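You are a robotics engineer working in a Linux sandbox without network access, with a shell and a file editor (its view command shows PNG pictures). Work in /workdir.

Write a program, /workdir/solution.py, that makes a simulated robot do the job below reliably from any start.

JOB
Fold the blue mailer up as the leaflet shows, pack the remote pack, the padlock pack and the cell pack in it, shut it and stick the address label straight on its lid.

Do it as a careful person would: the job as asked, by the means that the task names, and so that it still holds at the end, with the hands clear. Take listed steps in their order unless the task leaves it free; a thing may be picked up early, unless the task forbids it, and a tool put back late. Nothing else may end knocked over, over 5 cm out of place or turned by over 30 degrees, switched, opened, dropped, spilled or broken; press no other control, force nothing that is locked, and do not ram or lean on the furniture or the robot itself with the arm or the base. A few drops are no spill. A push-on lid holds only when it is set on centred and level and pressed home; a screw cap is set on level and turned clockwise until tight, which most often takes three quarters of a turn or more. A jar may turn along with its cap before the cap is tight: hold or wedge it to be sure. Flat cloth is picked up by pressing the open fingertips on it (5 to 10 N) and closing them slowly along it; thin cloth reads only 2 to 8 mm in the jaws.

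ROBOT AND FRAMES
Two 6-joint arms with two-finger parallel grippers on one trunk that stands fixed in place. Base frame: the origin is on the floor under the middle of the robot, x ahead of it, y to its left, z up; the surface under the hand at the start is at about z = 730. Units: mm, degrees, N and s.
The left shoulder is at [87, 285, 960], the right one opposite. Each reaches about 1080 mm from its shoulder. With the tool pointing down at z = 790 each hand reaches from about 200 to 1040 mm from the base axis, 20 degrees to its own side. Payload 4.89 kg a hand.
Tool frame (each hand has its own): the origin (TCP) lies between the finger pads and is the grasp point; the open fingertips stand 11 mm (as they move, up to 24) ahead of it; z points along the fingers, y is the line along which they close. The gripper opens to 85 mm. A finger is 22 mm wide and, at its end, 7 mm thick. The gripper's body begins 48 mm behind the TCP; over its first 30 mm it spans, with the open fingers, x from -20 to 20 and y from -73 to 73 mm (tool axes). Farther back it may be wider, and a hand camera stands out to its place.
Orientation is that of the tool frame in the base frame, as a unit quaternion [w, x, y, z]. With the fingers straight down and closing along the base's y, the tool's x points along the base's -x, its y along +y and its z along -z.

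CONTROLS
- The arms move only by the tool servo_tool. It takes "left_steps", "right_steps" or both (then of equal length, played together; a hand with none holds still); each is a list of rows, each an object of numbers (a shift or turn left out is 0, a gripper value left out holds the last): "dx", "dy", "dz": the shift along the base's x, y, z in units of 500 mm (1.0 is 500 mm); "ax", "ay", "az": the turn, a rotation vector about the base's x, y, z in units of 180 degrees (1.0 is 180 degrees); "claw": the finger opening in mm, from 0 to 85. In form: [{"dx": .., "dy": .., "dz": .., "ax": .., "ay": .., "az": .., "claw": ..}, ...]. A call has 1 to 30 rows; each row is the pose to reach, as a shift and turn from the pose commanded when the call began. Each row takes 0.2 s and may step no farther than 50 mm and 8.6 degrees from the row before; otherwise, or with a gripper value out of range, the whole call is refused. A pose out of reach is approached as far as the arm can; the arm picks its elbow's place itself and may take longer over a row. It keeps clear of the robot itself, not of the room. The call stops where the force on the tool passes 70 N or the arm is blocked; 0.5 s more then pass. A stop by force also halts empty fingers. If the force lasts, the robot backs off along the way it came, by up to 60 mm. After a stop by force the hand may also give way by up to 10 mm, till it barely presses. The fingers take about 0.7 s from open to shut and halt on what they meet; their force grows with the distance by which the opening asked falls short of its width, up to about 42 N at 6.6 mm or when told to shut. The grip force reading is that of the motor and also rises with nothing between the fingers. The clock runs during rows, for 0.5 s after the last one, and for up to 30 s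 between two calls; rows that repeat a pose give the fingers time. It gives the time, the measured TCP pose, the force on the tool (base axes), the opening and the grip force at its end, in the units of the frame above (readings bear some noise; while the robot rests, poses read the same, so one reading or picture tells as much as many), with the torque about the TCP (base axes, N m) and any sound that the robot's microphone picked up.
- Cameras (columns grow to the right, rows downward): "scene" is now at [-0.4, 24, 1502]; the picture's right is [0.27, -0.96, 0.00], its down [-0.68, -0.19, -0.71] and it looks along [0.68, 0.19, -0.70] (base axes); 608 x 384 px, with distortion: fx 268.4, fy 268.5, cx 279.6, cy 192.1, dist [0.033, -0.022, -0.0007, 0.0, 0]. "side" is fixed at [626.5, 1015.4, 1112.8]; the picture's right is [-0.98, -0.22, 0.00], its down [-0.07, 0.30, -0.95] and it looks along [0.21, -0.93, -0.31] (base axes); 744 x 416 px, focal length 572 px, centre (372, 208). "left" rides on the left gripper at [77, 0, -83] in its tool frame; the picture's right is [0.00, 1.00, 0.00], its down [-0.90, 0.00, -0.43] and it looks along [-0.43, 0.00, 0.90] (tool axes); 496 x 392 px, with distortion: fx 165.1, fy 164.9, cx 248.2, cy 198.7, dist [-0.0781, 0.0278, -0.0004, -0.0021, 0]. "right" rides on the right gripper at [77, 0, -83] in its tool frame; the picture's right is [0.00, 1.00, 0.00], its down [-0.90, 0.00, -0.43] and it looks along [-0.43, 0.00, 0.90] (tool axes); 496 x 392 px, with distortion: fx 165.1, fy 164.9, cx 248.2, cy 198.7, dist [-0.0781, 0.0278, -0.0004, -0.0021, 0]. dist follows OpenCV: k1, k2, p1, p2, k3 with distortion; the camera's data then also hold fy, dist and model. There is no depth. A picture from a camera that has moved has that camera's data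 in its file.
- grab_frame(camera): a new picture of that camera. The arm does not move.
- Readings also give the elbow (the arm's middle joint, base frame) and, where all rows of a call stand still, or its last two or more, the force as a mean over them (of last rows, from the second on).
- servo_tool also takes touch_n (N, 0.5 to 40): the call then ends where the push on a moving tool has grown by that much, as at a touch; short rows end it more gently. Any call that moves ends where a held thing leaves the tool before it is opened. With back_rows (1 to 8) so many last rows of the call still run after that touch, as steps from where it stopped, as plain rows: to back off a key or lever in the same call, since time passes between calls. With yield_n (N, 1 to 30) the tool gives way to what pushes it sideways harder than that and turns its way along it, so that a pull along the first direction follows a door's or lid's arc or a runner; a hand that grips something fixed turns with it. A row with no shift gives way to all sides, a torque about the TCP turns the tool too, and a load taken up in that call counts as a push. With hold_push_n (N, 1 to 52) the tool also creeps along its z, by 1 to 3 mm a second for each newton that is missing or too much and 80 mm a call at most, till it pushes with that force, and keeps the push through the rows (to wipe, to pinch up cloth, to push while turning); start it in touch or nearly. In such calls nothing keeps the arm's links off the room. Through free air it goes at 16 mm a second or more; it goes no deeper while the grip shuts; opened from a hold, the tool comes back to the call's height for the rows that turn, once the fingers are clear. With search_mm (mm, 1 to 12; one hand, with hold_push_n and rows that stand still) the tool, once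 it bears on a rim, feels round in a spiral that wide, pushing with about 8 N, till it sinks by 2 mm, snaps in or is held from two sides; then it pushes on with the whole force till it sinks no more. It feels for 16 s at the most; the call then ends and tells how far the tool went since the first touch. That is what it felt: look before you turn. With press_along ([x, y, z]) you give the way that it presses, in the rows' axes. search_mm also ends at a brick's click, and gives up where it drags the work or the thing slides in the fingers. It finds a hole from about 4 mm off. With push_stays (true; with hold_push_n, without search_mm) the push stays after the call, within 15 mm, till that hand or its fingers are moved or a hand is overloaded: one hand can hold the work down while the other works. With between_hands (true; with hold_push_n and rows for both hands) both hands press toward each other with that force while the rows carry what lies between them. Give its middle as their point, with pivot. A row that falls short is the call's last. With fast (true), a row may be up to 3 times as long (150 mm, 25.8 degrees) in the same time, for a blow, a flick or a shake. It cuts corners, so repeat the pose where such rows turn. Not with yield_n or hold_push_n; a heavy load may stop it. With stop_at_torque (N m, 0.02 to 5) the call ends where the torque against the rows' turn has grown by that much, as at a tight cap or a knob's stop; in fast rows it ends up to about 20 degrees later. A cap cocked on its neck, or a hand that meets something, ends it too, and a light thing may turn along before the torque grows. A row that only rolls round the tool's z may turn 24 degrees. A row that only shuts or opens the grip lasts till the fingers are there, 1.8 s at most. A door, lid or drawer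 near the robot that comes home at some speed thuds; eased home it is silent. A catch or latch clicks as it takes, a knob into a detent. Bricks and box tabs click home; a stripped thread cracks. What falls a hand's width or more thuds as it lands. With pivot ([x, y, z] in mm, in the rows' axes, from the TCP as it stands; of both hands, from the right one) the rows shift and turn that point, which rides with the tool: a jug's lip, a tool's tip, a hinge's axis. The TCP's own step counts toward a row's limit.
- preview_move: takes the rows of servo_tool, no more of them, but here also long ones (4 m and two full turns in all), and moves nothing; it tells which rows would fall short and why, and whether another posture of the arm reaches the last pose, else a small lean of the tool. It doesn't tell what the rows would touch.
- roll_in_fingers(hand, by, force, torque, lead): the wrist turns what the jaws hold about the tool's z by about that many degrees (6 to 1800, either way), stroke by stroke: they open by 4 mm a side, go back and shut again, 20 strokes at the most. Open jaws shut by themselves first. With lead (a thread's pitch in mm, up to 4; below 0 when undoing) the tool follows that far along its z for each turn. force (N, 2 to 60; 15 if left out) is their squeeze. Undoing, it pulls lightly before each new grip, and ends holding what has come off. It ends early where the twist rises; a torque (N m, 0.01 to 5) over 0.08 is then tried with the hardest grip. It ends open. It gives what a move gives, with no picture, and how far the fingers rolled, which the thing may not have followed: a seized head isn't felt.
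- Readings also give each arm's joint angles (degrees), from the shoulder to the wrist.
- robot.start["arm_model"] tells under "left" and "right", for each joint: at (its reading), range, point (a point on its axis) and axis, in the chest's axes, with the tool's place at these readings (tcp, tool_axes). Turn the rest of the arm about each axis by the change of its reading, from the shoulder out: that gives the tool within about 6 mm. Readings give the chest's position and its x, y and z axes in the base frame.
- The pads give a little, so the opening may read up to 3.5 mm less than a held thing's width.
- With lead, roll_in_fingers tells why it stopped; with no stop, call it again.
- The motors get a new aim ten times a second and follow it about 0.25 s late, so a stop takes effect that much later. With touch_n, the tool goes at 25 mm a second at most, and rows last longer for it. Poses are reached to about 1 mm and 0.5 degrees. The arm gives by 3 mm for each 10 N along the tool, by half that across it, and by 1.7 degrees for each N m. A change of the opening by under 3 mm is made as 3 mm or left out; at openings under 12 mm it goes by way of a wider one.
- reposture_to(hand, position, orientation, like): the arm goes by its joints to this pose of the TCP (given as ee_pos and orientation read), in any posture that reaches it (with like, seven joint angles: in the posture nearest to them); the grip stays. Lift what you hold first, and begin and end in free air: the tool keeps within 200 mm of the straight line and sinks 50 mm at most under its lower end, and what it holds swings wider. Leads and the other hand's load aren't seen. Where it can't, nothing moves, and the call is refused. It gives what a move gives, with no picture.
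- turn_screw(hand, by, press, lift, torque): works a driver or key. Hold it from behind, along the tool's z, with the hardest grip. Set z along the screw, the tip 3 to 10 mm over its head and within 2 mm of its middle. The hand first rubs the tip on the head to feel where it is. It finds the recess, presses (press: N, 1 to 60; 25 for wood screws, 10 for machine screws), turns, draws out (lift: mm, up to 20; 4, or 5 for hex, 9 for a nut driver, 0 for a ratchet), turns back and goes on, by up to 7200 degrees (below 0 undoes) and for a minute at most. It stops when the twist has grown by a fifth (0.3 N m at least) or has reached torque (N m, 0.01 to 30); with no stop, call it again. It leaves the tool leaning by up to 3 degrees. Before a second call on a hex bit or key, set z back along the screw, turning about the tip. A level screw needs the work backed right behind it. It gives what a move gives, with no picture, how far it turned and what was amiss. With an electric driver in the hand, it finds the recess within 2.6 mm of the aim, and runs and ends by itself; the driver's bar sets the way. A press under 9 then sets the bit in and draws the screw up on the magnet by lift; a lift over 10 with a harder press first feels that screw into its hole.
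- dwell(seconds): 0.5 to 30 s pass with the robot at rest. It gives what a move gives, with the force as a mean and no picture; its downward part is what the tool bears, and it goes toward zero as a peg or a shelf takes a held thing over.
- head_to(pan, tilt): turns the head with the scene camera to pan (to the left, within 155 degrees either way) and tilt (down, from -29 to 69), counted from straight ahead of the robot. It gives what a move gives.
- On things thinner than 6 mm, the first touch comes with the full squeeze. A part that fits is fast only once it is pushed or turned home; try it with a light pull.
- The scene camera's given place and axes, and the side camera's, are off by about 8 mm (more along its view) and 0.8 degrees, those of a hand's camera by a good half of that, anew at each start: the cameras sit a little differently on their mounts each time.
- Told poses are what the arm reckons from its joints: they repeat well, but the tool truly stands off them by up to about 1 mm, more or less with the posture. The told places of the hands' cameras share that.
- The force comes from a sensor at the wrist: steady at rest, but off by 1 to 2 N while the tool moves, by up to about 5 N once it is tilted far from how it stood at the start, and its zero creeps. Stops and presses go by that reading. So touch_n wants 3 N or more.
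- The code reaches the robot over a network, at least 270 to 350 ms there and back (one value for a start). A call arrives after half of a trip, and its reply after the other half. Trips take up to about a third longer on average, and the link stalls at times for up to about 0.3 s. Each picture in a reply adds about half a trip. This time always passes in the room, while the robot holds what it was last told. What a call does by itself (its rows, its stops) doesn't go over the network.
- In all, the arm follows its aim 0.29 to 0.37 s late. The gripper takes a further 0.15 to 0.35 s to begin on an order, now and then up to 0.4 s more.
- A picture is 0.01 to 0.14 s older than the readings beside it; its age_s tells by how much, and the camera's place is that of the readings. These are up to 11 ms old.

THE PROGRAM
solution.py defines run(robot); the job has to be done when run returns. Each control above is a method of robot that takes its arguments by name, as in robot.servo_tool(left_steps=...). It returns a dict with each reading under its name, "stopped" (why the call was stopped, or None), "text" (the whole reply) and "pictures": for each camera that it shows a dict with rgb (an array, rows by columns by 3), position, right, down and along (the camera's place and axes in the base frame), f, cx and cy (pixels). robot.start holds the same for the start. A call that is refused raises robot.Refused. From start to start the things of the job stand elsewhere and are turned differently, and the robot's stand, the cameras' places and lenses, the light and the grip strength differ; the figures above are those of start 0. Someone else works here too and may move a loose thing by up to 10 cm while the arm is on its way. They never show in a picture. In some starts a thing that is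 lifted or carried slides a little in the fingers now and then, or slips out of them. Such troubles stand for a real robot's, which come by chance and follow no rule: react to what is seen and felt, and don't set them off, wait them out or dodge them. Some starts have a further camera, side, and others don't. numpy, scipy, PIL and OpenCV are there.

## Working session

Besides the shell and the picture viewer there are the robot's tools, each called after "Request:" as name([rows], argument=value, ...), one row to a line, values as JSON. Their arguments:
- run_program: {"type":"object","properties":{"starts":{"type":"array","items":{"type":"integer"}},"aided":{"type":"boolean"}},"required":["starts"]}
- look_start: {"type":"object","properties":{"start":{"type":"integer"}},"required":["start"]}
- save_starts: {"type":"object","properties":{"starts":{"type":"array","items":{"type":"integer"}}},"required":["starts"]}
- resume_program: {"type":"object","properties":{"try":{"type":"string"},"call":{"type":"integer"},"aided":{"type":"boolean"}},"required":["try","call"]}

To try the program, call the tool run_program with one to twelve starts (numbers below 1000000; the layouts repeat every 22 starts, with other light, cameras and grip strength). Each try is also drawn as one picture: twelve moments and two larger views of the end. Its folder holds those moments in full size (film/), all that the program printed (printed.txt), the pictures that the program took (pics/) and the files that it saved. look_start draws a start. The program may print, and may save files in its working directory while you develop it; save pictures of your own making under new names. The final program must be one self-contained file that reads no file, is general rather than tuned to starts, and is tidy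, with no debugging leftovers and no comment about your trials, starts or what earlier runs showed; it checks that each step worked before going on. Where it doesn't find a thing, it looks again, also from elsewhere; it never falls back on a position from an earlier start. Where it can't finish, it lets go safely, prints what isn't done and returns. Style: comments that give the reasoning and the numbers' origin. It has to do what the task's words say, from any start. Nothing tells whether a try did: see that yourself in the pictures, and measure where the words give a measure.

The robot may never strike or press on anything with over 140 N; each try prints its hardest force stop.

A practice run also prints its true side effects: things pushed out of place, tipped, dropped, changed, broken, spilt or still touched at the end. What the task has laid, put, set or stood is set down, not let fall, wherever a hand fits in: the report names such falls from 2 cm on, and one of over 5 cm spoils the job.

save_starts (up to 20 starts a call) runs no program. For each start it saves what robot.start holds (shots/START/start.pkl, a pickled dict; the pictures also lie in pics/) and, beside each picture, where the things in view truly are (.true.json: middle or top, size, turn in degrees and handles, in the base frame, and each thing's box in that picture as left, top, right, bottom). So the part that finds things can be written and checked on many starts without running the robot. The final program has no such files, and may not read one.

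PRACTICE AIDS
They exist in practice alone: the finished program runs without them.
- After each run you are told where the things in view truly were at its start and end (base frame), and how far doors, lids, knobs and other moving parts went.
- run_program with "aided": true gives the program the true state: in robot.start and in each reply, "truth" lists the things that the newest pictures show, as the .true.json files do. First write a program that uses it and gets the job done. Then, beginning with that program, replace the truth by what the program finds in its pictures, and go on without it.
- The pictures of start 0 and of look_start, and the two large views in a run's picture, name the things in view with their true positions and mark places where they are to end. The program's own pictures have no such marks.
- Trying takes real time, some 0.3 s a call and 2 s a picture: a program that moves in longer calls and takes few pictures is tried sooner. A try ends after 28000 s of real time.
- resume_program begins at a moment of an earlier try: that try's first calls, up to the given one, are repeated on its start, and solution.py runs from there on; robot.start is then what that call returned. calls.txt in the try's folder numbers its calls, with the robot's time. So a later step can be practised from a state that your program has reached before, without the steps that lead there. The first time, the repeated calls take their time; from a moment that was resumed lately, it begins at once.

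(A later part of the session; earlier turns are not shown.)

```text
truly, parts that move: blue mailer left front ear turns from 90 (shut) to 0 (open) degrees: -0 at the start, -0 to 172 on the way, 89.4 at the end; blue mailer left wall top turns from 90 (shut) to 0 (open) degrees: -0 at the start, -0 to 98.4 on the way, 90.8 at the end; blue mailer left inner wall turns from 90 (shut) to 0 (open) degrees: -0 at the start, -0 to 100.3 on the way, 88.5 at the end; blue mailer front wall turns from 90 (shut) to 0 (open) degrees: 0 at the start, 0 to 95.3 on the way, 89.3 at the end; blue mailer left outer wall turns from 90 (shut) to 0 (open) degrees: -0 at the start, -0 to 90.4 on the way, 89.6 at the end; blue mailer right front ear turns from 90 (shut) to 0 (open) degrees: -0 at the start, -0 to 172 on the way, 89.4 at the end; blue mailer right inner wall turns from 90 (shut) to 0 (open) degrees: -0 at the start, -0 to 110 on the way, 93.7 at the end; blue mailer left back ear turns from 90 (shut) to 0 (open) degrees: 0 at the start, -14.4 to 172 on the way, 89.5 at the end
Could not clear the work place: something slipped out of the right hand.
The label lies 5 mm from the middle of the lid, turned by -0 degrees.
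The mailer is folded, packed, shut and labelled.

start 30: the program ran to its end; ended at 822 s after 396 calls; force stops 0; side effects: none; picture: runs/046_start30/film.png
truly, at the start (base frame, mm): blue mailer middle [745.0, 193.0, 731.0], turned -78.0 degrees; remote pack middle [668.0, -12.0, 739.0], turned -169.0 degrees; blue mailer inside top [749.0, 194.0, 733.0], turned -78.0 degrees; padlock pack middle [923.0, -50.0, 738.0], turned -127.0 degrees; cell pack middle [787.0, -80.0, 738.0], turned 26.0 degrees; address label middle [851.0, 433.0, 806.0], turned -94.0 degrees; blue mailer left front ear middle [642.0, 287.0, 731.0], turned to -0.0 degrees (shut 90.0, open 0.0); blue mailer left inner wall middle [706.0, 383.0, 731.0], turned to -0.0 degrees (shut 90.0, open 0.0); blue mailer left wall top middle [713.0, 349.0, 731.0], turned to -0.0 degrees (shut 90.0, open 0.0); blue mailer left outer wall middle [720.0, 315.0, 731.0], turned to -0.0 degrees (shut 90.0, open 0.0); blue mailer front wall middle [664.0, 176.0, 731.0], turned to 0.0 degrees (shut 90.0, open 0.0); blue mailer left back ear middle [802.0, 320.0, 731.0], turned to 0.0 degrees (shut 90.0, open 0.0); green lead middle [727.0, -170.0, 734.0]; blue mailer right front ear middle [688.0, 66.0, 731.0], turned to -0.0 degrees (shut 90.0, open 0.0); blue mailer back wall middle [827.0, 210.0, 731.0], turned to -0.0 degrees (shut 90.0, open 0.0); black lead middle [727.0, -275.0, 734.0]
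truly, at the end (base frame, mm): blue mailer middle [687.0, 219.0, 731.0], turned -90.0 degrees; remote pack middle [694.0, 267.0, 742.0], turned -90.0 degrees; blue mailer inside top [691.0, 219.0, 733.0], turned -90.0 degrees; padlock pack middle [691.0, 165.0, 741.0], turned -90.0 degrees; cell pack middle [692.0, 215.0, 741.0], turned 90.0 degrees; address label middle [689.0, 222.0, 794.0], turned -90.0 degrees; blue mailer left wall top middle [686.0, 310.0, 794.0], turned to 93.4 degrees (shut 90.0, open 0.0); blue mailer left front ear middle [657.0, 310.0, 762.0], turned to 89.4 degrees (shut 90.0, open 0.0); blue mailer left outer wall middle [686.0, 313.0, 763.0], turned to 89.6 degrees (shut 90.0, open 0.0); blue mailer left lid wing middle [688.0, 300.0, 769.0], turned to 93.3 degrees (shut 90.0, open 0.0); blue mailer left inner wall middle [686.0, 306.0, 763.0], turned to 86.0 degrees (shut 90.0, open 0.0); blue mailer left back ear middle [715.0, 310.0, 761.0], turned to 89.5 degrees (shut 90.0, open 0.0); white lead middle [727.0, -380.0, 734.0]; blue mailer lid middle [687.0, 219.0, 792.0], turned to 91.5 degrees (shut 90.0, open 0.0); black lead middle [727.0, -275.0, 734.0]; blue mailer front wall middle [635.0, 219.0, 763.0], turned to 89.3 degrees (shut 90.0, open 0.0)
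truly, parts that move: blue mailer left front ear turns from 90 (shut) to 0 (open) degrees: -0 at the start, -0 to 170 on the way, 89.4 at the end; blue mailer left inner wall turns from 90 (shut) to 0 (open) degrees: -0 at the start, -0 to 109.7 on the way, 86 at the end; blue mailer left wall top turns from 90 (shut) to 0 (open) degrees: -0 at the start, -0 to 99.2 on the way, 93.4 at the end; blue mailer left outer wall turns from 90 (shut) to 0 (open) degrees: -0 at the start, -0 to 90.4 on the way, 89.6 at the end; blue mailer front wall turns from 90 (shut) to 0 (open) degrees: 0 at the start, 0 to 96.9 on the way, 89.3 at the end; blue mailer left back ear turns from 90 (shut) to 0 (open) degrees: 0 at the start, -11.9 to 172 on the way, 89.5 at the end; blue mailer right front ear turns from 90 (shut) to 0 (open) degrees: -0 at the start, -0 to 172 on the way, 89.4 at the end; blue mailer back wall turns from 90 (shut) to 0 (open) degrees: -0 at the start, -0 to 148.3 on the way, 91.2 at the end
The label lies 3 mm from the middle of the lid, turned by -0 degrees.
The mailer is folded, packed, shut and labelled.

start 35: the program ran to its end; ended at 1033 s after 560 calls; force stops 0; side effects: none; picture: runs/046_start35/film.png
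truly, at the start (base frame, mm): blue mailer middle [765.0, 232.0, 731.0], turned -81.0 degrees; remote pack middle [977.0, -37.0, 739.0], turned 136.0 degrees; blue mailer inside top [769.0, 232.0, 733.0], turned -81.0 degrees; padlock pack middle [867.0, -7.0, 738.0], turned -96.0 degrees; cell pack middle [695.0, -70.0, 738.0], turned 22.0 degrees; address label middle [854.0, 461.0, 806.0], turned -84.0 degrees; blue mailer left front ear middle [666.0, 329.0, 731.0], turned to -0.0 degrees (shut 90.0, open 0.0); green lead middle [727.0, -170.0, 734.0]; blue mailer front wall middle [684.0, 218.0, 731.0], turned to 0.0 degrees (shut 90.0, open 0.0); blue mailer right front ear middle [704.0, 107.0, 731.0], turned to -0.0 degrees (shut 90.0, open 0.0); blue mailer left wall top middle [739.0, 389.0, 731.0], turned to -0.0 degrees (shut 90.0, open 0.0); blue mailer left outer wall middle [745.0, 355.0, 731.0], turned to -0.0 degrees (shut 90.0, open 0.0); blue mailer left inner wall middle [734.0, 423.0, 731.0], turned to -0.0 degrees (shut 90.0, open 0.0); blue mailer right inner wall middle [797.0, 40.0, 731.0], turned to -0.0 degrees (shut 90.0, open 0.0); black lead middle [726.0, -275.0, 734.0]; green plug middle [828.0, -144.0, 737.0], turned -90.0 degrees
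truly, at the end (base frame, mm): blue mailer middle [683.0, 222.0, 731.0], turned -90.0 degrees; remote pack middle [687.0, 271.0, 742.0], turned 91.0 degrees; blue mailer inside top [687.0, 223.0, 733.0], turned -90.0 degrees; padlock pack middle [690.0, 167.0, 741.0], turned -88.0 degrees; cell pack middle [689.0, 218.0, 741.0], turned 91.0 degrees; address label middle [684.0, 226.0, 794.0], turned -91.0 degrees; blue mailer left wall top middle [682.0, 313.0, 794.0], turned to 94.5 degrees (shut 90.0, open 0.0); blue mailer left front ear middle [653.0, 312.0, 762.0], turned to 89.4 degrees (shut 90.0, open 0.0); blue mailer left outer wall middle [682.0, 316.0, 763.0], turned to 89.6 degrees (shut 90.0, open 0.0); blue mailer left lid wing middle [683.0, 303.0, 769.0], turned to 93.4 degrees (shut 90.0, open 0.0); blue mailer left inner wall middle [682.0, 309.0, 763.0], turned to 84.8 degrees (shut 90.0, open 0.0); blue mailer left back ear middle [710.0, 313.0, 761.0], turned to 89.5 degrees (shut 90.0, open 0.0); white lead middle [726.0, -380.0, 734.0]; blue mailer lid middle [683.0, 222.0, 792.0], turned to 91.5 degrees (shut 90.0, open 0.0); black lead middle [726.0, -275.0, 734.0]; blue mailer front wall middle [631.0, 222.0, 763.0], turned to 89.2 degrees (shut 90.0, open 0.0)
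truly, parts that move: blue mailer left front ear turns from 90 (shut) to 0 (open) degrees: -0 at the start, -0 to 172 on the way, 89.4 at the end; blue mailer front wall turns from 90 (shut) to 0 (open) degrees: 0 at the start, 0 to 95.4 on the way, 89.2 at the end; blue mailer right front ear turns from 90 (shut) to 0 (open) degrees: -0 at the start, -0 to 172 on the way, 89.4 at the end; blue mailer left wall top turns from 90 (shut) to 0 (open) degrees: -0 at the start, -0 to 99.1 on the way, 94.5 at the end; blue mailer left outer wall turns from 90 (shut) to 0 (open) degrees: -0 at the start, -0 to 90.4 on the way, 89.6 at the end; blue mailer left inner wall turns from 90 (shut) to 0 (open) degrees: -0 at the start, -0 to 109.5 on the way, 84.8 at the end; blue mailer right inner wall turns from 90 (shut) to 0 (open) degrees: -0 at the start, -0 to 109.6 on the way, 93.7 at the end; blue mailer back wall turns from 90 (shut) to 0 (open) degrees: -0 at the start, -0 to 148.7 on the way, 91.2 at the end
Could not clear the work place: something slipped out of the right hand.
Could not clear the work place: the padlock pack is not in the right hand.
Could not clear the work place: a pose was out of reach.
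Could not lay the label on the lid: the label clings to its feeder.
The label lies 5 mm from the middle of the lid, turned by -1 degrees.
The mailer is folded, packed, shut and labelled.

start 36: the program ran to its end; ended at 1002 s after 553 calls; force stops 0; side effects: none; picture: runs/046_start36/film.png
truly, at the start (base frame, mm): blue mailer middle [731.0, 232.0, 731.0], turned -80.0 degrees; remote pack middle [713.0, -38.0, 739.0], turned -44.0 degrees; blue mailer inside top [735.0, 233.0, 733.0], turned -80.0 degrees; padlock pack middle [932.0, -4.0, 738.0], turned 21.0 degrees; cell pack middle [912.0, 75.0, 738.0], turned -178.0 degrees; address label middle [846.0, 529.0, 806.0], turned -96.0 degrees; blue mailer left front ear middle [631.0, 329.0, 732.0], turned to -0.0 degrees (shut 90.0, open 0.0); blue mailer left inner wall middle [697.0, 423.0, 732.0], turned to -0.0 degrees (shut 90.0, open 0.0); blue mailer left wall top middle [703.0, 390.0, 732.0], turned to -0.0 degrees (shut 90.0, open 0.0); green lead middle [727.0, -120.0, 734.0]; blue mailer left outer wall middle [709.0, 355.0, 731.0], turned to -0.0 degrees (shut 90.0, open 0.0); black lead middle [727.0, -225.0, 734.0]; blue mailer front wall middle [649.0, 218.0, 732.0], turned to -0.0 degrees (shut 90.0, open 0.0); blue mailer right front ear middle [670.0, 107.0, 732.0], turned to 0.0 degrees (shut 90.0, open 0.0); blue mailer right inner wall middle [765.0, 42.0, 731.0], turned to -0.0 degrees (shut 90.0, open 0.0); green plug middle [828.0, -94.0, 737.0], turned -90.0 degrees
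truly, at the end (base frame, mm): blue mailer middle [681.0, 217.0, 731.0], turned -90.0 degrees; remote pack middle [688.0, 269.0, 742.0], turned -91.0 degrees; blue mailer inside top [685.0, 217.0, 733.0], turned -90.0 degrees; padlock pack middle [687.0, 163.0, 741.0], turned -87.0 degrees; cell pack middle [686.0, 213.0, 741.0], turned 90.0 degrees; address label middle [683.0, 220.0, 794.0], turned -90.0 degrees; blue mailer left wall top middle [681.0, 307.0, 794.0], turned to 94.1 degrees (shut 90.0, open 0.0); blue mailer left front ear middle [652.0, 307.0, 762.0], turned to 89.4 degrees (shut 90.0, open 0.0); blue mailer left outer wall middle [681.0, 311.0, 763.0], turned to 89.6 degrees (shut 90.0, open 0.0); blue mailer left lid wing middle [683.0, 298.0, 769.0], turned to 92.8 degrees (shut 90.0, open 0.0); blue mailer left inner wall middle [681.0, 303.0, 763.0], turned to 85.2 degrees (shut 90.0, open 0.0); blue mailer left back ear middle [710.0, 307.0, 761.0], turned to 89.5 degrees (shut 90.0, open 0.0); white lead middle [726.0, -330.0, 734.0]; blue mailer lid middle [682.0, 217.0, 792.0], turned to 91.5 degrees (shut 90.0, open 0.0); blue mailer front wall middle [629.0, 217.0, 763.0], turned to 89.2 degrees (shut 90.0, open 0.0); blue mailer tuck flap middle [632.0, 217.0, 762.0], turned to 88.1 degrees (shut 90.0, open 0.0)
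truly, parts that move: blue mailer left front ear turns from 90 (shut) to 0 (open) degrees: -0 at the start, -0 to 172 on the way, 89.4 at the end; blue mailer left inner wall turns from 90 (shut) to 0 (open) degrees: -0 at the start, -0 to 109.4 on the way, 85.2 at the end; blue mailer left wall top turns from 90 (shut) to 0 (open) degrees: -0 at the start, -0 to 99.4 on the way, 94.1 at the end; blue mailer left outer wall turns from 90 (shut) to 0 (open) degrees: -0 at the start, -0 to 90.4 on the way, 89.6 at the end; blue mailer front wall turns from 90 (shut) to 0 (open) degrees: -0 at the start, -0 to 96 on the way, 89.2 at the end; blue mailer right front ear turns from 90 (shut) to 0 (open) degrees: 0 at the start, 0 to 172 on the way, 89.4 at the end; blue mailer right inner wall turns from 90 (shut) to 0 (open) degrees: -0 at the start, -0 to 109.4 on the way, 92.3 at the end; blue mailer back wall turns from 90 (shut) to 0 (open) degrees: -0 at the start, -0 to 149 on the way, 91.2 at the end
Could not pack the padlock pack: something slipped out of the right hand.
The label lies 4 mm from the middle of the lid, turned by -0 degrees.
The mailer is folded, packed, shut and labelled.

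start 40: the program ran to its end; ended at 924 s after 459 calls; force stops 0; side effects: none; picture: runs/046_start40/film.png
truly, at the start (base frame, mm): blue mailer middle [720.0, 237.0, 731.0], turned -75.0 degrees; remote pack middle [879.0, 20.0, 739.0], turned -121.0 degrees; blue mailer inside top [724.0, 238.0, 733.0], turned -75.0 degrees; padlock pack middle [779.0, -25.0, 738.0], turned -76.0 degrees; cell pack middle [967.0, 62.0, 738.0], turned 1.0 degrees; address label middle [878.0, 468.0, 806.0], turned -76.0 degrees; blue mailer left front ear middle [612.0, 324.0, 731.0], turned to -0.0 degrees (shut 90.0, open 0.0); blue mailer left inner wall middle [669.0, 424.0, 731.0], turned to -0.0 degrees (shut 90.0, open 0.0); blue mailer left wall top middle [678.0, 391.0, 731.0], turned to -0.0 degrees (shut 90.0, open 0.0); green lead middle [727.0, -120.0, 734.0]; blue mailer left outer wall middle [688.0, 357.0, 731.0], turned to -0.0 degrees (shut 90.0, open 0.0); black lead middle [727.0, -225.0, 734.0]; blue mailer right front ear middle [672.0, 107.0, 731.0], turned to -0.0 degrees (shut 90.0, open 0.0); blue mailer front wall middle [641.0, 215.0, 731.0], turned to 0.0 degrees (shut 90.0, open 0.0); blue mailer left back ear middle [769.0, 367.0, 731.0], turned to 0.0 degrees (shut 90.0, open 0.0); green plug middle [828.0, -94.0, 737.0], turned -90.0 degrees
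truly, at the end (base frame, mm): blue mailer middle [683.0, 218.0, 731.0], turned -89.0 degrees; remote pack middle [686.0, 265.0, 742.0], turned -90.0 degrees; blue mailer inside top [687.0, 218.0, 733.0], turned -89.0 degrees; padlock pack middle [689.0, 164.0, 741.0], turned -86.0 degrees; cell pack middle [687.0, 213.0, 741.0], turned -90.0 degrees; address label middle [686.0, 219.0, 794.0], turned -90.0 degrees; blue mailer left wall top middle [682.0, 309.0, 794.0], turned to 94.6 degrees (shut 90.0, open 0.0); blue mailer left front ear middle [653.0, 308.0, 762.0], turned to 89.4 degrees (shut 90.0, open 0.0); blue mailer left outer wall middle [682.0, 312.0, 763.0], turned to 89.6 degrees (shut 90.0, open 0.0); blue mailer left lid wing middle [683.0, 300.0, 769.0], turned to 91.7 degrees (shut 90.0, open 0.0); blue mailer left inner wall middle [682.0, 305.0, 763.0], turned to 84.7 degrees (shut 90.0, open 0.0); blue mailer left back ear middle [710.0, 309.0, 761.0], turned to 89.5 degrees (shut 90.0, open 0.0); white lead middle [726.0, -330.0, 734.0]; blue mailer lid middle [684.0, 218.0, 792.0], turned to 91.5 degrees (shut 90.0, open 0.0); blue mailer front wall middle [631.0, 217.0, 763.0], turned to 89.2 degrees (shut 90.0, open 0.0); blue mailer tuck flap middle [634.0, 218.0, 762.0], turned to 88.1 degrees (shut 90.0, open 0.0)
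truly, parts that move: blue mailer left front ear turns from 90 (shut) to 0 (open) degrees: -0 at the start, -0 to 172 on the way, 89.4 at the end; blue mailer left inner wall turns from 90 (shut) to 0 (open) degrees: -0 at the start, -0 to 109.5 on the way, 84.7 at the end; blue mailer left wall top turns from 90 (shut) to 0 (open) degrees: -0 at the start, -0 to 99.4 on the way, 94.6 at the end; blue mailer left outer wall turns from 90 (shut) to 0 (open) degrees: -0 at the start, -0 to 90.4 on the way, 89.6 at the end; blue mailer right front ear turns from 90 (shut) to 0 (open) degrees: -0 at the start, -0 to 172 on the way, 89.4 at the end; blue mailer front wall turns from 90 (shut) to 0 (open) degrees: 0 at the start, 0 to 96.1 on the way, 89.2 at the end; blue mailer left back ear turns from 90 (shut) to 0 (open) degrees: 0 at the start, -14.5 to 172 on the way, 89.5 at the end; blue mailer back wall turns from 90 (shut) to 0 (open) degrees: -0 at the start, -0 to 149.6 on the way, 91.2 at the end
Could not pack the remote pack: the fingers came down on something beside the remote pack.
The label lies 2 mm from the middle of the lid, turned by -1 degrees.
The mailer is folded, packed, shut and labelled.

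start 41: the program ran to its end; ended at 903 s after 452 calls; force stops 0; side effects: none; picture: runs/046_start41/film.png
truly, at the start (base frame, mm): blue mailer middle [736.0, 186.0, 731.0], turned -87.0 degrees; remote pack middle [688.0, -94.0, 739.0], turned 90.0 degrees; blue mailer inside top [740.0, 186.0, 733.0], turned -87.0 degrees; padlock pack middle [653.0, 20.0, 738.0], turned -80.0 degrees; cell pack middle [940.0, -58.0, 738.0], turned 112.0 degrees; address label middle [858.0, 438.0, 806.0], turned -74.0 degrees; blue mailer left inner wall middle [727.0, 379.0, 731.0], turned to -0.0 degrees (shut 90.0, open 0.0); blue mailer left wall top middle [728.0, 345.0, 731.0], turned to -0.0 degrees (shut 90.0, open 0.0); blue mailer left outer wall middle [730.0, 310.0, 731.0], turned to -0.0 degrees (shut 90.0, open 0.0); blue mailer left front ear middle [649.0, 294.0, 731.0], turned to -0.0 degrees (shut 90.0, open 0.0); green lead middle [727.0, -170.0, 734.0]; blue mailer left back ear middle [812.0, 302.0, 731.0], turned to 0.0 degrees (shut 90.0, open 0.0); black lead middle [726.0, -275.0, 734.0]; blue mailer right front ear middle [660.0, 69.0, 731.0], turned to -0.0 degrees (shut 90.0, open 0.0); blue mailer right inner wall middle [746.0, -8.0, 731.0], turned to -0.0 degrees (shut 90.0, open 0.0); label feeder middle [916.0, 456.0, 767.0], turned -74.0 degrees
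truly, at the end (base frame, mm): blue mailer middle [689.0, 218.0, 731.0], turned -89.0 degrees; remote pack middle [696.0, 267.0, 742.0], turned 88.0 degrees; blue mailer inside top [693.0, 218.0, 733.0], turned -89.0 degrees; padlock pack middle [697.0, 163.0, 741.0], turned -85.0 degrees; cell pack middle [694.0, 214.0, 741.0], turned 91.0 degrees; address label middle [691.0, 222.0, 794.0], turned -90.0 degrees; blue mailer left wall top middle [688.0, 308.0, 794.0], turned to 92.1 degrees (shut 90.0, open 0.0); blue mailer left front ear middle [659.0, 308.0, 762.0], turned to 89.4 degrees (shut 90.0, open 0.0); blue mailer left outer wall middle [688.0, 312.0, 763.0], turned to 89.6 degrees (shut 90.0, open 0.0); blue mailer left lid wing middle [689.0, 299.0, 769.0], turned to 93.3 degrees (shut 90.0, open 0.0); blue mailer left inner wall middle [688.0, 305.0, 764.0], turned to 87.2 degrees (shut 90.0, open 0.0); blue mailer left back ear middle [716.0, 309.0, 761.0], turned to 89.5 degrees (shut 90.0, open 0.0); white lead middle [726.0, -380.0, 734.0]; blue mailer lid middle [689.0, 218.0, 792.0], turned to 91.5 degrees (shut 90.0, open 0.0); black lead middle [726.0, -275.0, 734.0]; blue mailer front wall middle [637.0, 218.0, 763.0], turned to 89.2 degrees (shut 90.0, open 0.0)
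truly, parts that move: blue mailer left inner wall turns from 90 (shut) to 0 (open) degrees: -0 at the start, -0 to 109.6 on the way, 87.2 at the end; blue mailer left wall top turns from 90 (shut) to 0 (open) degrees: -0 at the start, -0 to 99 on the way, 92.1 at the end; blue mailer left outer wall turns from 90 (shut) to 0 (open) degrees: -0 at the start, -0 to 90.4 on the way, 89.6 at the end; blue mailer left front ear turns from 90 (shut) to 0 (open) degrees: -0 at the start, -0 to 172 on the way, 89.4 at the end; blue mailer left back ear turns from 90 (shut) to 0 (open) degrees: 0 at the start, -12.8 to 172 on the way, 89.5 at the end; blue mailer right front ear turns from 90 (shut) to 0 (open) degrees: -0 at the start, -0 to 172 on the way, 89.4 at the end; blue mailer right inner wall turns from 90 (shut) to 0 (open) degrees: -0 at the start, -0 to 109.4 on the way, 93.5 at the end; blue mailer back wall turns from 90 (shut) to 0 (open) degrees: -0 at the start, -0 to 148.8 on the way, 91.2 at the end
The label lies 5 mm from the middle of the lid, turned by -1 degrees.
The mailer is folded, packed, shut and labelled.

start 42: the program ran to its end; ended at 869 s after 451 calls; force stops 0; side effects: none; picture: runs/046_start42/film.png
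truly, at the start (base frame, mm): blue mailer middle [759.0, 250.0, 731.0], turned -87.0 degrees; remote pack middle [705.0, -30.0, 739.0], turned 86.0 degrees; blue mailer inside top [763.0, 250.0, 733.0], turned -87.0 degrees; padlock pack middle [909.0, -1.0, 738.0], turned 8.0 degrees; cell pack middle [1025.0, 16.0, 738.0], turned -132.0 degrees; address label middle [908.0, 458.0, 806.0], turned -69.0 degrees; blue mailer left front ear middle [672.0, 358.0, 731.0], turned to -0.0 degrees (shut 90.0, open 0.0); black lead middle [777.0, -225.0, 734.0]; green lead middle [777.0, -120.0, 734.0]; blue mailer left wall top middle [751.0, 409.0, 731.0], turned to -0.0 degrees (shut 90.0, open 0.0); blue mailer left outer wall middle [753.0, 374.0, 731.0], turned to -0.0 degrees (shut 90.0, open 0.0); blue mailer left inner wall middle [749.0, 443.0, 731.0], turned to -0.0 degrees (shut 90.0, open 0.0); blue mailer front wall middle [677.0, 245.0, 731.0], turned to 0.0 degrees (shut 90.0, open 0.0); white lead middle [776.0, -330.0, 734.0]; black plug middle [868.0, -199.0, 737.0], turned -90.0 degrees; green plug middle [878.0, -146.0, 737.0], turned -90.0 degrees
truly, at the end (base frame, mm): blue mailer middle [723.0, 218.0, 731.0], turned -89.0 degrees; remote pack middle [728.0, 267.0, 742.0], turned 89.0 degrees; blue mailer inside top [727.0, 218.0, 733.0], turned -89.0 degrees; padlock pack middle [728.0, 164.0, 741.0], turned -88.0 degrees; cell pack middle [728.0, 214.0, 741.0], turned -89.0 degrees; address label middle [725.0, 217.0, 794.0], turned -90.0 degrees; blue mailer left wall top middle [722.0, 308.0, 795.0], turned to 90.3 degrees (shut 90.0, open 0.0); blue mailer left front ear middle [693.0, 308.0, 762.0], turned to 89.4 degrees (shut 90.0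, open 0.0); blue mailer left outer wall middle [722.0, 311.0, 763.0], turned to 89.6 degrees (shut 90.0, open 0.0); blue mailer left lid wing middle [724.0, 299.0, 769.0], turned to 92.8 degrees (shut 90.0, open 0.0); blue mailer left inner wall middle [722.0, 304.0, 764.0], turned to 89.1 degrees (shut 90.0, open 0.0); blue mailer left back ear middle [750.0, 308.0, 761.0], turned to 89.5 degrees (shut 90.0, open 0.0); blue mailer lid middle [723.0, 218.0, 792.0], turned to 91.5 degrees (shut 90.0, open 0.0); white lead middle [776.0, -330.0, 734.0]; blue mailer front wall middle [671.0, 217.0, 763.0], turned to 89.3 degrees (shut 90.0, open 0.0); blue mailer tuck flap middle [674.0, 217.0, 762.0], turned to 88.1 degrees (shut 90.0, open 0.0)
truly, parts that move: blue mailer left front ear turns from 90 (shut) to 0 (open) degrees: -0 at the start, -0 to 172 on the way, 89.4 at the end; blue mailer left wall top turns from 90 (shut) to 0 (open) degrees: -0 at the start, -0 to 98.5 on the way, 90.3 at the end; blue mailer left outer wall turns from 90 (shut) to 0 (open) degrees: -0 at the start, -0 to 90.4 on the way, 89.6 at the end; blue mailer left inner wall turns from 90 (shut) to 0 (open) degrees: -0 at the start, -0 to 109.4 on the way, 89.1 at the end; blue mailer front wall turns from 90 (shut) to 0 (open) degrees: 0 at the start, 0 to 95.8 on the way, 89.3 at the end; blue mailer left back ear turns from 90 (shut) to 0 (open) degrees: 0 at the start, -12.1 to 172 on the way, 89.5 at the end; blue mailer back wall turns from 90 (shut) to 0 (open) degrees: -0 at the start, -0 to 148.6 on the way, 91.2 at the end; blue mailer right front ear turns from 90 (shut) to 0 (open) degrees: -0 at the start, -0 to 172 on the way, 89.4 at the end
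The label lies 2 mm from the middle of the lid, turned by -0 degrees.
The mailer is folded, packed, shut and labelled.

start 43: the program ran to its end; ended at 963 s after 525 calls; force stops 0; side effects: none; picture: runs/046_start43/film.png
truly, at the start (base frame, mm): blue mailer middle [820.0, 278.0, 731.0], turned -94.0 degrees; remote pack middle [927.0, 103.0, 739.0], turned -67.0 degrees; blue mailer inside top [824.0, 278.0, 733.0], turned -94.0 degrees; padlock pack middle [1030.0, 75.0, 738.0], turned -101.0 degrees; cell pack middle [707.0, 92.0, 738.0], turned -47.0 degrees; address label middle [987.0, 522.0, 806.0], turned -101.0 degrees; green lead middle [777.0, -70.0, 734.0]; black lead middle [777.0, -175.0, 734.0]; white lead middle [776.0, -280.0, 734.0]; blue mailer left front ear middle [748.0, 397.0, 731.0], turned to -0.0 degrees (shut 90.0, open 0.0); black plug middle [868.0, -149.0, 737.0], turned -90.0 degrees; green plug middle [878.0, -96.0, 737.0], turned -90.0 degrees; blue mailer right inner wall middle [805.0, 85.0, 731.0], turned to -0.0 degrees (shut 90.0, open 0.0); green plug middle [878.0, -44.0, 737.0], turned -90.0 degrees; black plug middle [868.0, -201.0, 737.0], turned -90.0 degrees; blue mailer right front ear middle [730.0, 172.0, 731.0], turned to -0.0 degrees (shut 90.0, open 0.0)
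truly, at the end (base frame, mm): blue mailer middle [720.0, 220.0, 731.0], turned -90.0 degrees; remote pack middle [724.0, 269.0, 742.0], turned -90.0 degrees; blue mailer inside top [724.0, 220.0, 733.0], turned -90.0 degrees; padlock pack middle [726.0, 165.0, 741.0], turned -87.0 degrees; cell pack middle [724.0, 216.0, 741.0], turned -90.0 degrees; address label middle [719.0, 223.0, 794.0], turned -92.0 degrees; blue mailer left wall top middle [719.0, 310.0, 794.0], turned to 91.7 degrees (shut 90.0, open 0.0); blue mailer left front ear middle [690.0, 310.0, 762.0], turned to 89.4 degrees (shut 90.0, open 0.0); blue mailer left outer wall middle [719.0, 314.0, 763.0], turned to 89.6 degrees (shut 90.0, open 0.0); blue mailer left lid wing middle [720.0, 301.0, 769.0], turned to 93.0 degrees (shut 90.0, open 0.0); blue mailer left inner wall middle [719.0, 306.0, 764.0], turned to 87.7 degrees (shut 90.0, open 0.0); blue mailer left back ear middle [747.0, 310.0, 761.0], turned to 89.5 degrees (shut 90.0, open 0.0); blue mailer lid middle [720.0, 220.0, 792.0], turned to 91.5 degrees (shut 90.0, open 0.0); blue mailer front wall middle [668.0, 220.0, 763.0], turned to 89.3 degrees (shut 90.0, open 0.0); blue mailer tuck flap middle [671.0, 220.0, 762.0], turned to 88.1 degrees (shut 90.0, open 0.0); white lead middle [776.0, -280.0, 734.0]
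truly, parts that move: blue mailer left front ear turns from 90 (shut) to 0 (open) degrees: -0 at the start, -0 to 172 on the way, 89.4 at the end; blue mailer right inner wall turns from 90 (shut) to 0 (open) degrees: -0 at the start, -0 to 109.2 on the way, 92.7 at the end; blue mailer right front ear turns from 90 (shut) to 0 (open) degrees: -0 at the start, -0 to 172 on the way, 89.4 at the end; blue mailer left inner wall turns from 90 (shut) to 0 (open) degrees: -0 at the start, -0 to 99.4 on the way, 87.7 at the end; blue mailer left wall top turns from 90 (shut) to 0 (open) degrees: -0 at the start, -0 to 99.1 on the way, 91.7 at the end; blue mailer left outer wall turns from 90 (shut) to 0 (open) degrees: -0 at the start, -0 to 90.4 on the way, 89.6 at the end; blue mailer front wall turns from 90 (shut) to 0 (open) degrees: 0 at the start, 0 to 95.9 on the way, 89.3 at the end; blue mailer back wall turns from 90 (shut) to 0 (open) degrees: -0 at the start, -0 to 149 on the way, 91.2 at the end
Could not clear the work place: the padlock pack is not in the left hand.
The label lies 5 mm from the middle of the lid, turned by -3 degrees.
The mailer is folded, packed, shut and labelled.

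start 46: the program ran to its end; ended at 883 s after 419 calls; force stops 0; side effects: none; picture: runs/046_start46/film.png
truly, at the start (base frame, mm): blue mailer middle [773.0, 171.0, 731.0], turned -91.0 degrees; remote pack middle [723.0, -89.0, 739.0], turned -84.0 degrees; blue mailer inside top [777.0, 171.0, 733.0], turned -91.0 degrees; padlock pack middle [910.0, -1.0, 738.0], turned 45.0 degrees; cell pack middle [658.0, 10.0, 738.0], turned -90.0 degrees; address label middle [926.0, 446.0, 806.0], turned -72.0 degrees; blue mailer left front ear middle [694.0, 285.0, 731.0], turned to -0.0 degrees (shut 90.0, open 0.0); green lead middle [727.0, -170.0, 734.0]; black lead middle [726.0, -275.0, 734.0]; blue mailer front wall middle [690.0, 173.0, 731.0], turned to 0.0 degrees (shut 90.0, open 0.0); blue mailer left wall top middle [776.0, 331.0, 731.0], turned to -0.0 degrees (shut 90.0, open 0.0); blue mailer left inner wall middle [777.0, 365.0, 731.0], turned to -0.0 degrees (shut 90.0, open 0.0); blue mailer left outer wall middle [776.0, 296.0, 731.0], turned to -0.0 degrees (shut 90.0, open 0.0); blue mailer right front ear middle [689.0, 60.0, 731.0], turned to -0.0 degrees (shut 90.0, open 0.0); blue mailer right inner wall middle [769.0, -23.0, 731.0], turned to -0.0 degrees (shut 90.0, open 0.0); green plug middle [828.0, -144.0, 737.0], turned -90.0 degrees
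truly, at the end (base frame, mm): blue mailer middle [684.0, 219.0, 731.0], turned -89.0 degrees; remote pack middle [690.0, 268.0, 742.0], turned -89.0 degrees; blue mailer inside top [688.0, 219.0, 733.0], turned -89.0 degrees; padlock pack middle [692.0, 165.0, 741.0], turned -85.0 degrees; cell pack middle [689.0, 215.0, 741.0], turned -89.0 degrees; address label middle [685.0, 221.0, 794.0], turned -92.0 degrees; blue mailer left wall top middle [683.0, 310.0, 794.0], turned to 92.5 degrees (shut 90.0, open 0.0); blue mailer left front ear middle [654.0, 309.0, 762.0], turned to 89.4 degrees (shut 90.0, open 0.0); blue mailer left outer wall middle [683.0, 313.0, 763.0], turned to 89.6 degrees (shut 90.0, open 0.0); blue mailer left lid wing middle [685.0, 300.0, 769.0], turned to 93.5 degrees (shut 90.0, open 0.0); blue mailer left inner wall middle [683.0, 306.0, 764.0], turned to 86.9 degrees (shut 90.0, open 0.0); blue mailer left back ear middle [711.0, 310.0, 761.0], turned to 89.5 degrees (shut 90.0, open 0.0); white lead middle [726.0, -380.0, 734.0]; blue mailer lid middle [685.0, 219.0, 792.0], turned to 91.5 degrees (shut 90.0, open 0.0); black lead middle [726.0, -275.0, 734.0]; blue mailer front wall middle [632.0, 219.0, 763.0], turned to 89.3 degrees (shut 90.0, open 0.0)
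truly, parts that move: blue mailer left front ear turns from 90 (shut) to 0 (open) degrees: -0 at the start, -0 to 171.4 on the way, 89.4 at the end; blue mailer front wall turns from 90 (shut) to 0 (open) degrees: 0 at the start, 0 to 96.1 on the way, 89.3 at the end; blue mailer left wall top turns from 90 (shut) to 0 (open) degrees: -0 at the start, -0 to 99.2 on the way, 92.5 at the end; blue mailer left inner wall turns from 90 (shut) to 0 (open) degrees: -0 at the start, -0 to 109.8 on the way, 86.9 at the end; blue mailer left outer wall turns from 90 (shut) to 0 (open) degrees: -0 at the start, -0 to 90.4 on the way, 89.6 at the end; blue mailer right front ear turns from 90 (shut) to 0 (open) degrees: -0 at the start, -0 to 172 on the way, 89.4 at the end; blue mailer right inner wall turns from 90 (shut) to 0 (open) degrees: -0 at the start, -0 to 109.7 on the way, 93.2 at the end; blue mailer back wall turns from 90 (shut) to 0 (open) degrees: -0 at the start, -0 to 147.9 on the way, 91.1 at the end
The label lies 3 mm from the middle of the lid, turned by -2 degrees.
The mailer is folded, packed, shut and labelled.

start 56: the program ran to its end; ended at 886 s after 461 calls; force stops 0; side effects: none; picture: runs/046_start56/film.png
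truly, at the start (base frame, mm): blue mailer middle [761.0, 234.0, 731.0], turned -74.0 degrees; remote pack middle [730.0, -49.0, 739.0], turned -88.0 degrees; blue mailer inside top [764.0, 235.0, 733.0], turned -74.0 degrees; padlock pack middle [848.0, -30.0, 738.0], turned 26.0 degrees; cell pack middle [994.0, 86.0, 738.0], turned 52.0 degrees; address label middle [922.0, 485.0, 806.0], turned -66.0 degrees; blue mailer left front ear middle [652.0, 321.0, 731.0], turned to -0.0 degrees (shut 90.0, open 0.0); green lead middle [777.0, -120.0, 734.0]; blue mailer right front ear middle [712.0, 104.0, 731.0], turned to -0.0 degrees (shut 90.0, open 0.0); blue mailer left inner wall middle [709.0, 421.0, 731.0], turned to -0.0 degrees (shut 90.0, open 0.0); blue mailer left wall top middle [718.0, 388.0, 731.0], turned to -0.0 degrees (shut 90.0, open 0.0); black lead middle [777.0, -225.0, 734.0]; blue mailer left outer wall middle [727.0, 355.0, 731.0], turned to -0.0 degrees (shut 90.0, open 0.0); blue mailer right inner wall middle [812.0, 48.0, 731.0], turned to -0.0 degrees (shut 90.0, open 0.0); blue mailer right wall top middle [803.0, 80.0, 731.0], turned to -0.0 degrees (shut 90.0, open 0.0); blue mailer front wall middle [681.0, 212.0, 731.0], turned to 0.0 degrees (shut 90.0, open 0.0)
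truly, at the end (base frame, mm): blue mailer middle [717.0, 219.0, 731.0], turned -90.0 degrees; remote pack middle [723.0, 267.0, 742.0], turned -90.0 degrees; blue mailer inside top [721.0, 219.0, 733.0], turned -90.0 degrees; padlock pack middle [723.0, 163.0, 741.0], turned 92.0 degrees; cell pack middle [722.0, 214.0, 741.0], turned 90.0 degrees; address label middle [719.0, 221.0, 794.0], turned -92.0 degrees; blue mailer left wall top middle [717.0, 309.0, 795.0], turned to 90.4 degrees (shut 90.0, open 0.0); blue mailer left front ear middle [688.0, 309.0, 762.0], turned to 89.4 degrees (shut 90.0, open 0.0); blue mailer left outer wall middle [717.0, 312.0, 763.0], turned to 89.6 degrees (shut 90.0, open 0.0); blue mailer left lid wing middle [719.0, 299.0, 769.0], turned to 93.2 degrees (shut 90.0, open 0.0); blue mailer left inner wall middle [717.0, 305.0, 764.0], turned to 89.0 degrees (shut 90.0, open 0.0); blue mailer left back ear middle [746.0, 309.0, 761.0], turned to 89.5 degrees (shut 90.0, open 0.0); blue mailer lid middle [718.0, 219.0, 792.0], turned to 91.5 degrees (shut 90.0, open 0.0); white lead middle [776.0, -330.0, 734.0]; blue mailer front wall middle [665.0, 219.0, 763.0], turned to 89.3 degrees (shut 90.0, open 0.0); blue mailer tuck flap middle [668.0, 219.0, 762.0], turned to 88.1 degrees (shut 90.0, open 0.0)
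truly, parts that move: blue mailer left front ear turns from 90 (shut) to 0 (open) degrees: -0 at the start, -0 to 172 on the way, 89.4 at the end; blue mailer right front ear turns from 90 (shut) to 0 (open) degrees: -0 at the start, -0 to 172 on the way, 89.4 at the end; blue mailer left inner wall turns from 90 (shut) to 0 (open) degrees: -0 at the start, -0 to 109.6 on the way, 89 at the end; blue mailer left wall top turns from 90 (shut) to 0 (open) degrees: -0 at the start, -0 to 99.2 on the way, 90.4 at the end; blue mailer left outer wall turns from 90 (shut) to 0 (open) degrees: -0 at the start, -0 to 90.4 on the way, 89.6 at the end; blue mailer right inner wall turns from 90 (shut) to 0 (open) degrees: -0 at the start, -0 to 99 on the way, 91 at the end; blue mailer right wall top turns from 90 (shut) to 0 (open) degrees: -0 at the start, -0 to 99 on the way, 88.4 at the end; blue mailer front wall turns from 90 (shut) to 0 (open) degrees: 0 at the start, 0 to 95 on the way, 89.3 at the end
The label lies 3 mm from the middle of the lid, turned by -2 degrees.
The mailer is folded, packed, shut and labelled.
```

```bash
cd /workdir && ls && wc -l p/*.py && cat w/build && ls runs | tail -20
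```

```text
p
pics
runs
shots
solution.py
start0
w
  174 p/1_geo.py
  325 p/2_vision.py
  187 p/3_motion.py
  135 p/4_scene.py
  505 p/5_fold.py
  350 p/6_pack.py
  142 p/7_label.py
   35 p/8_run.py
 1853 total
#!/bin/bash
# w/build -> final ; w/build dev "CHEAT=1;UPTO=99;RESUME=None" -> with logging
cd /workdir; cat p/[0-9]*.py > solution.py
if [ "$1" = dev ]; then cat w/dev.py >> solution.py; echo "CHEAT=0;UPTO=99;RESUME=None" >> solution.py; echo "$2" >> solution.py; fi
python -m pyflakes solution.py 2>/dev/null | head; python -c "import ast;ast.parse(open('solution.py').read())"
042_start33
043_start28
043_start29
043_start33
044_start28
044_start29
044_start33
045_start29
046_start25
046_start26
046_start27
046_start30
046_start35
046_start36
046_start40
046_start41
046_start42
046_start43
046_start46
046_start56
```

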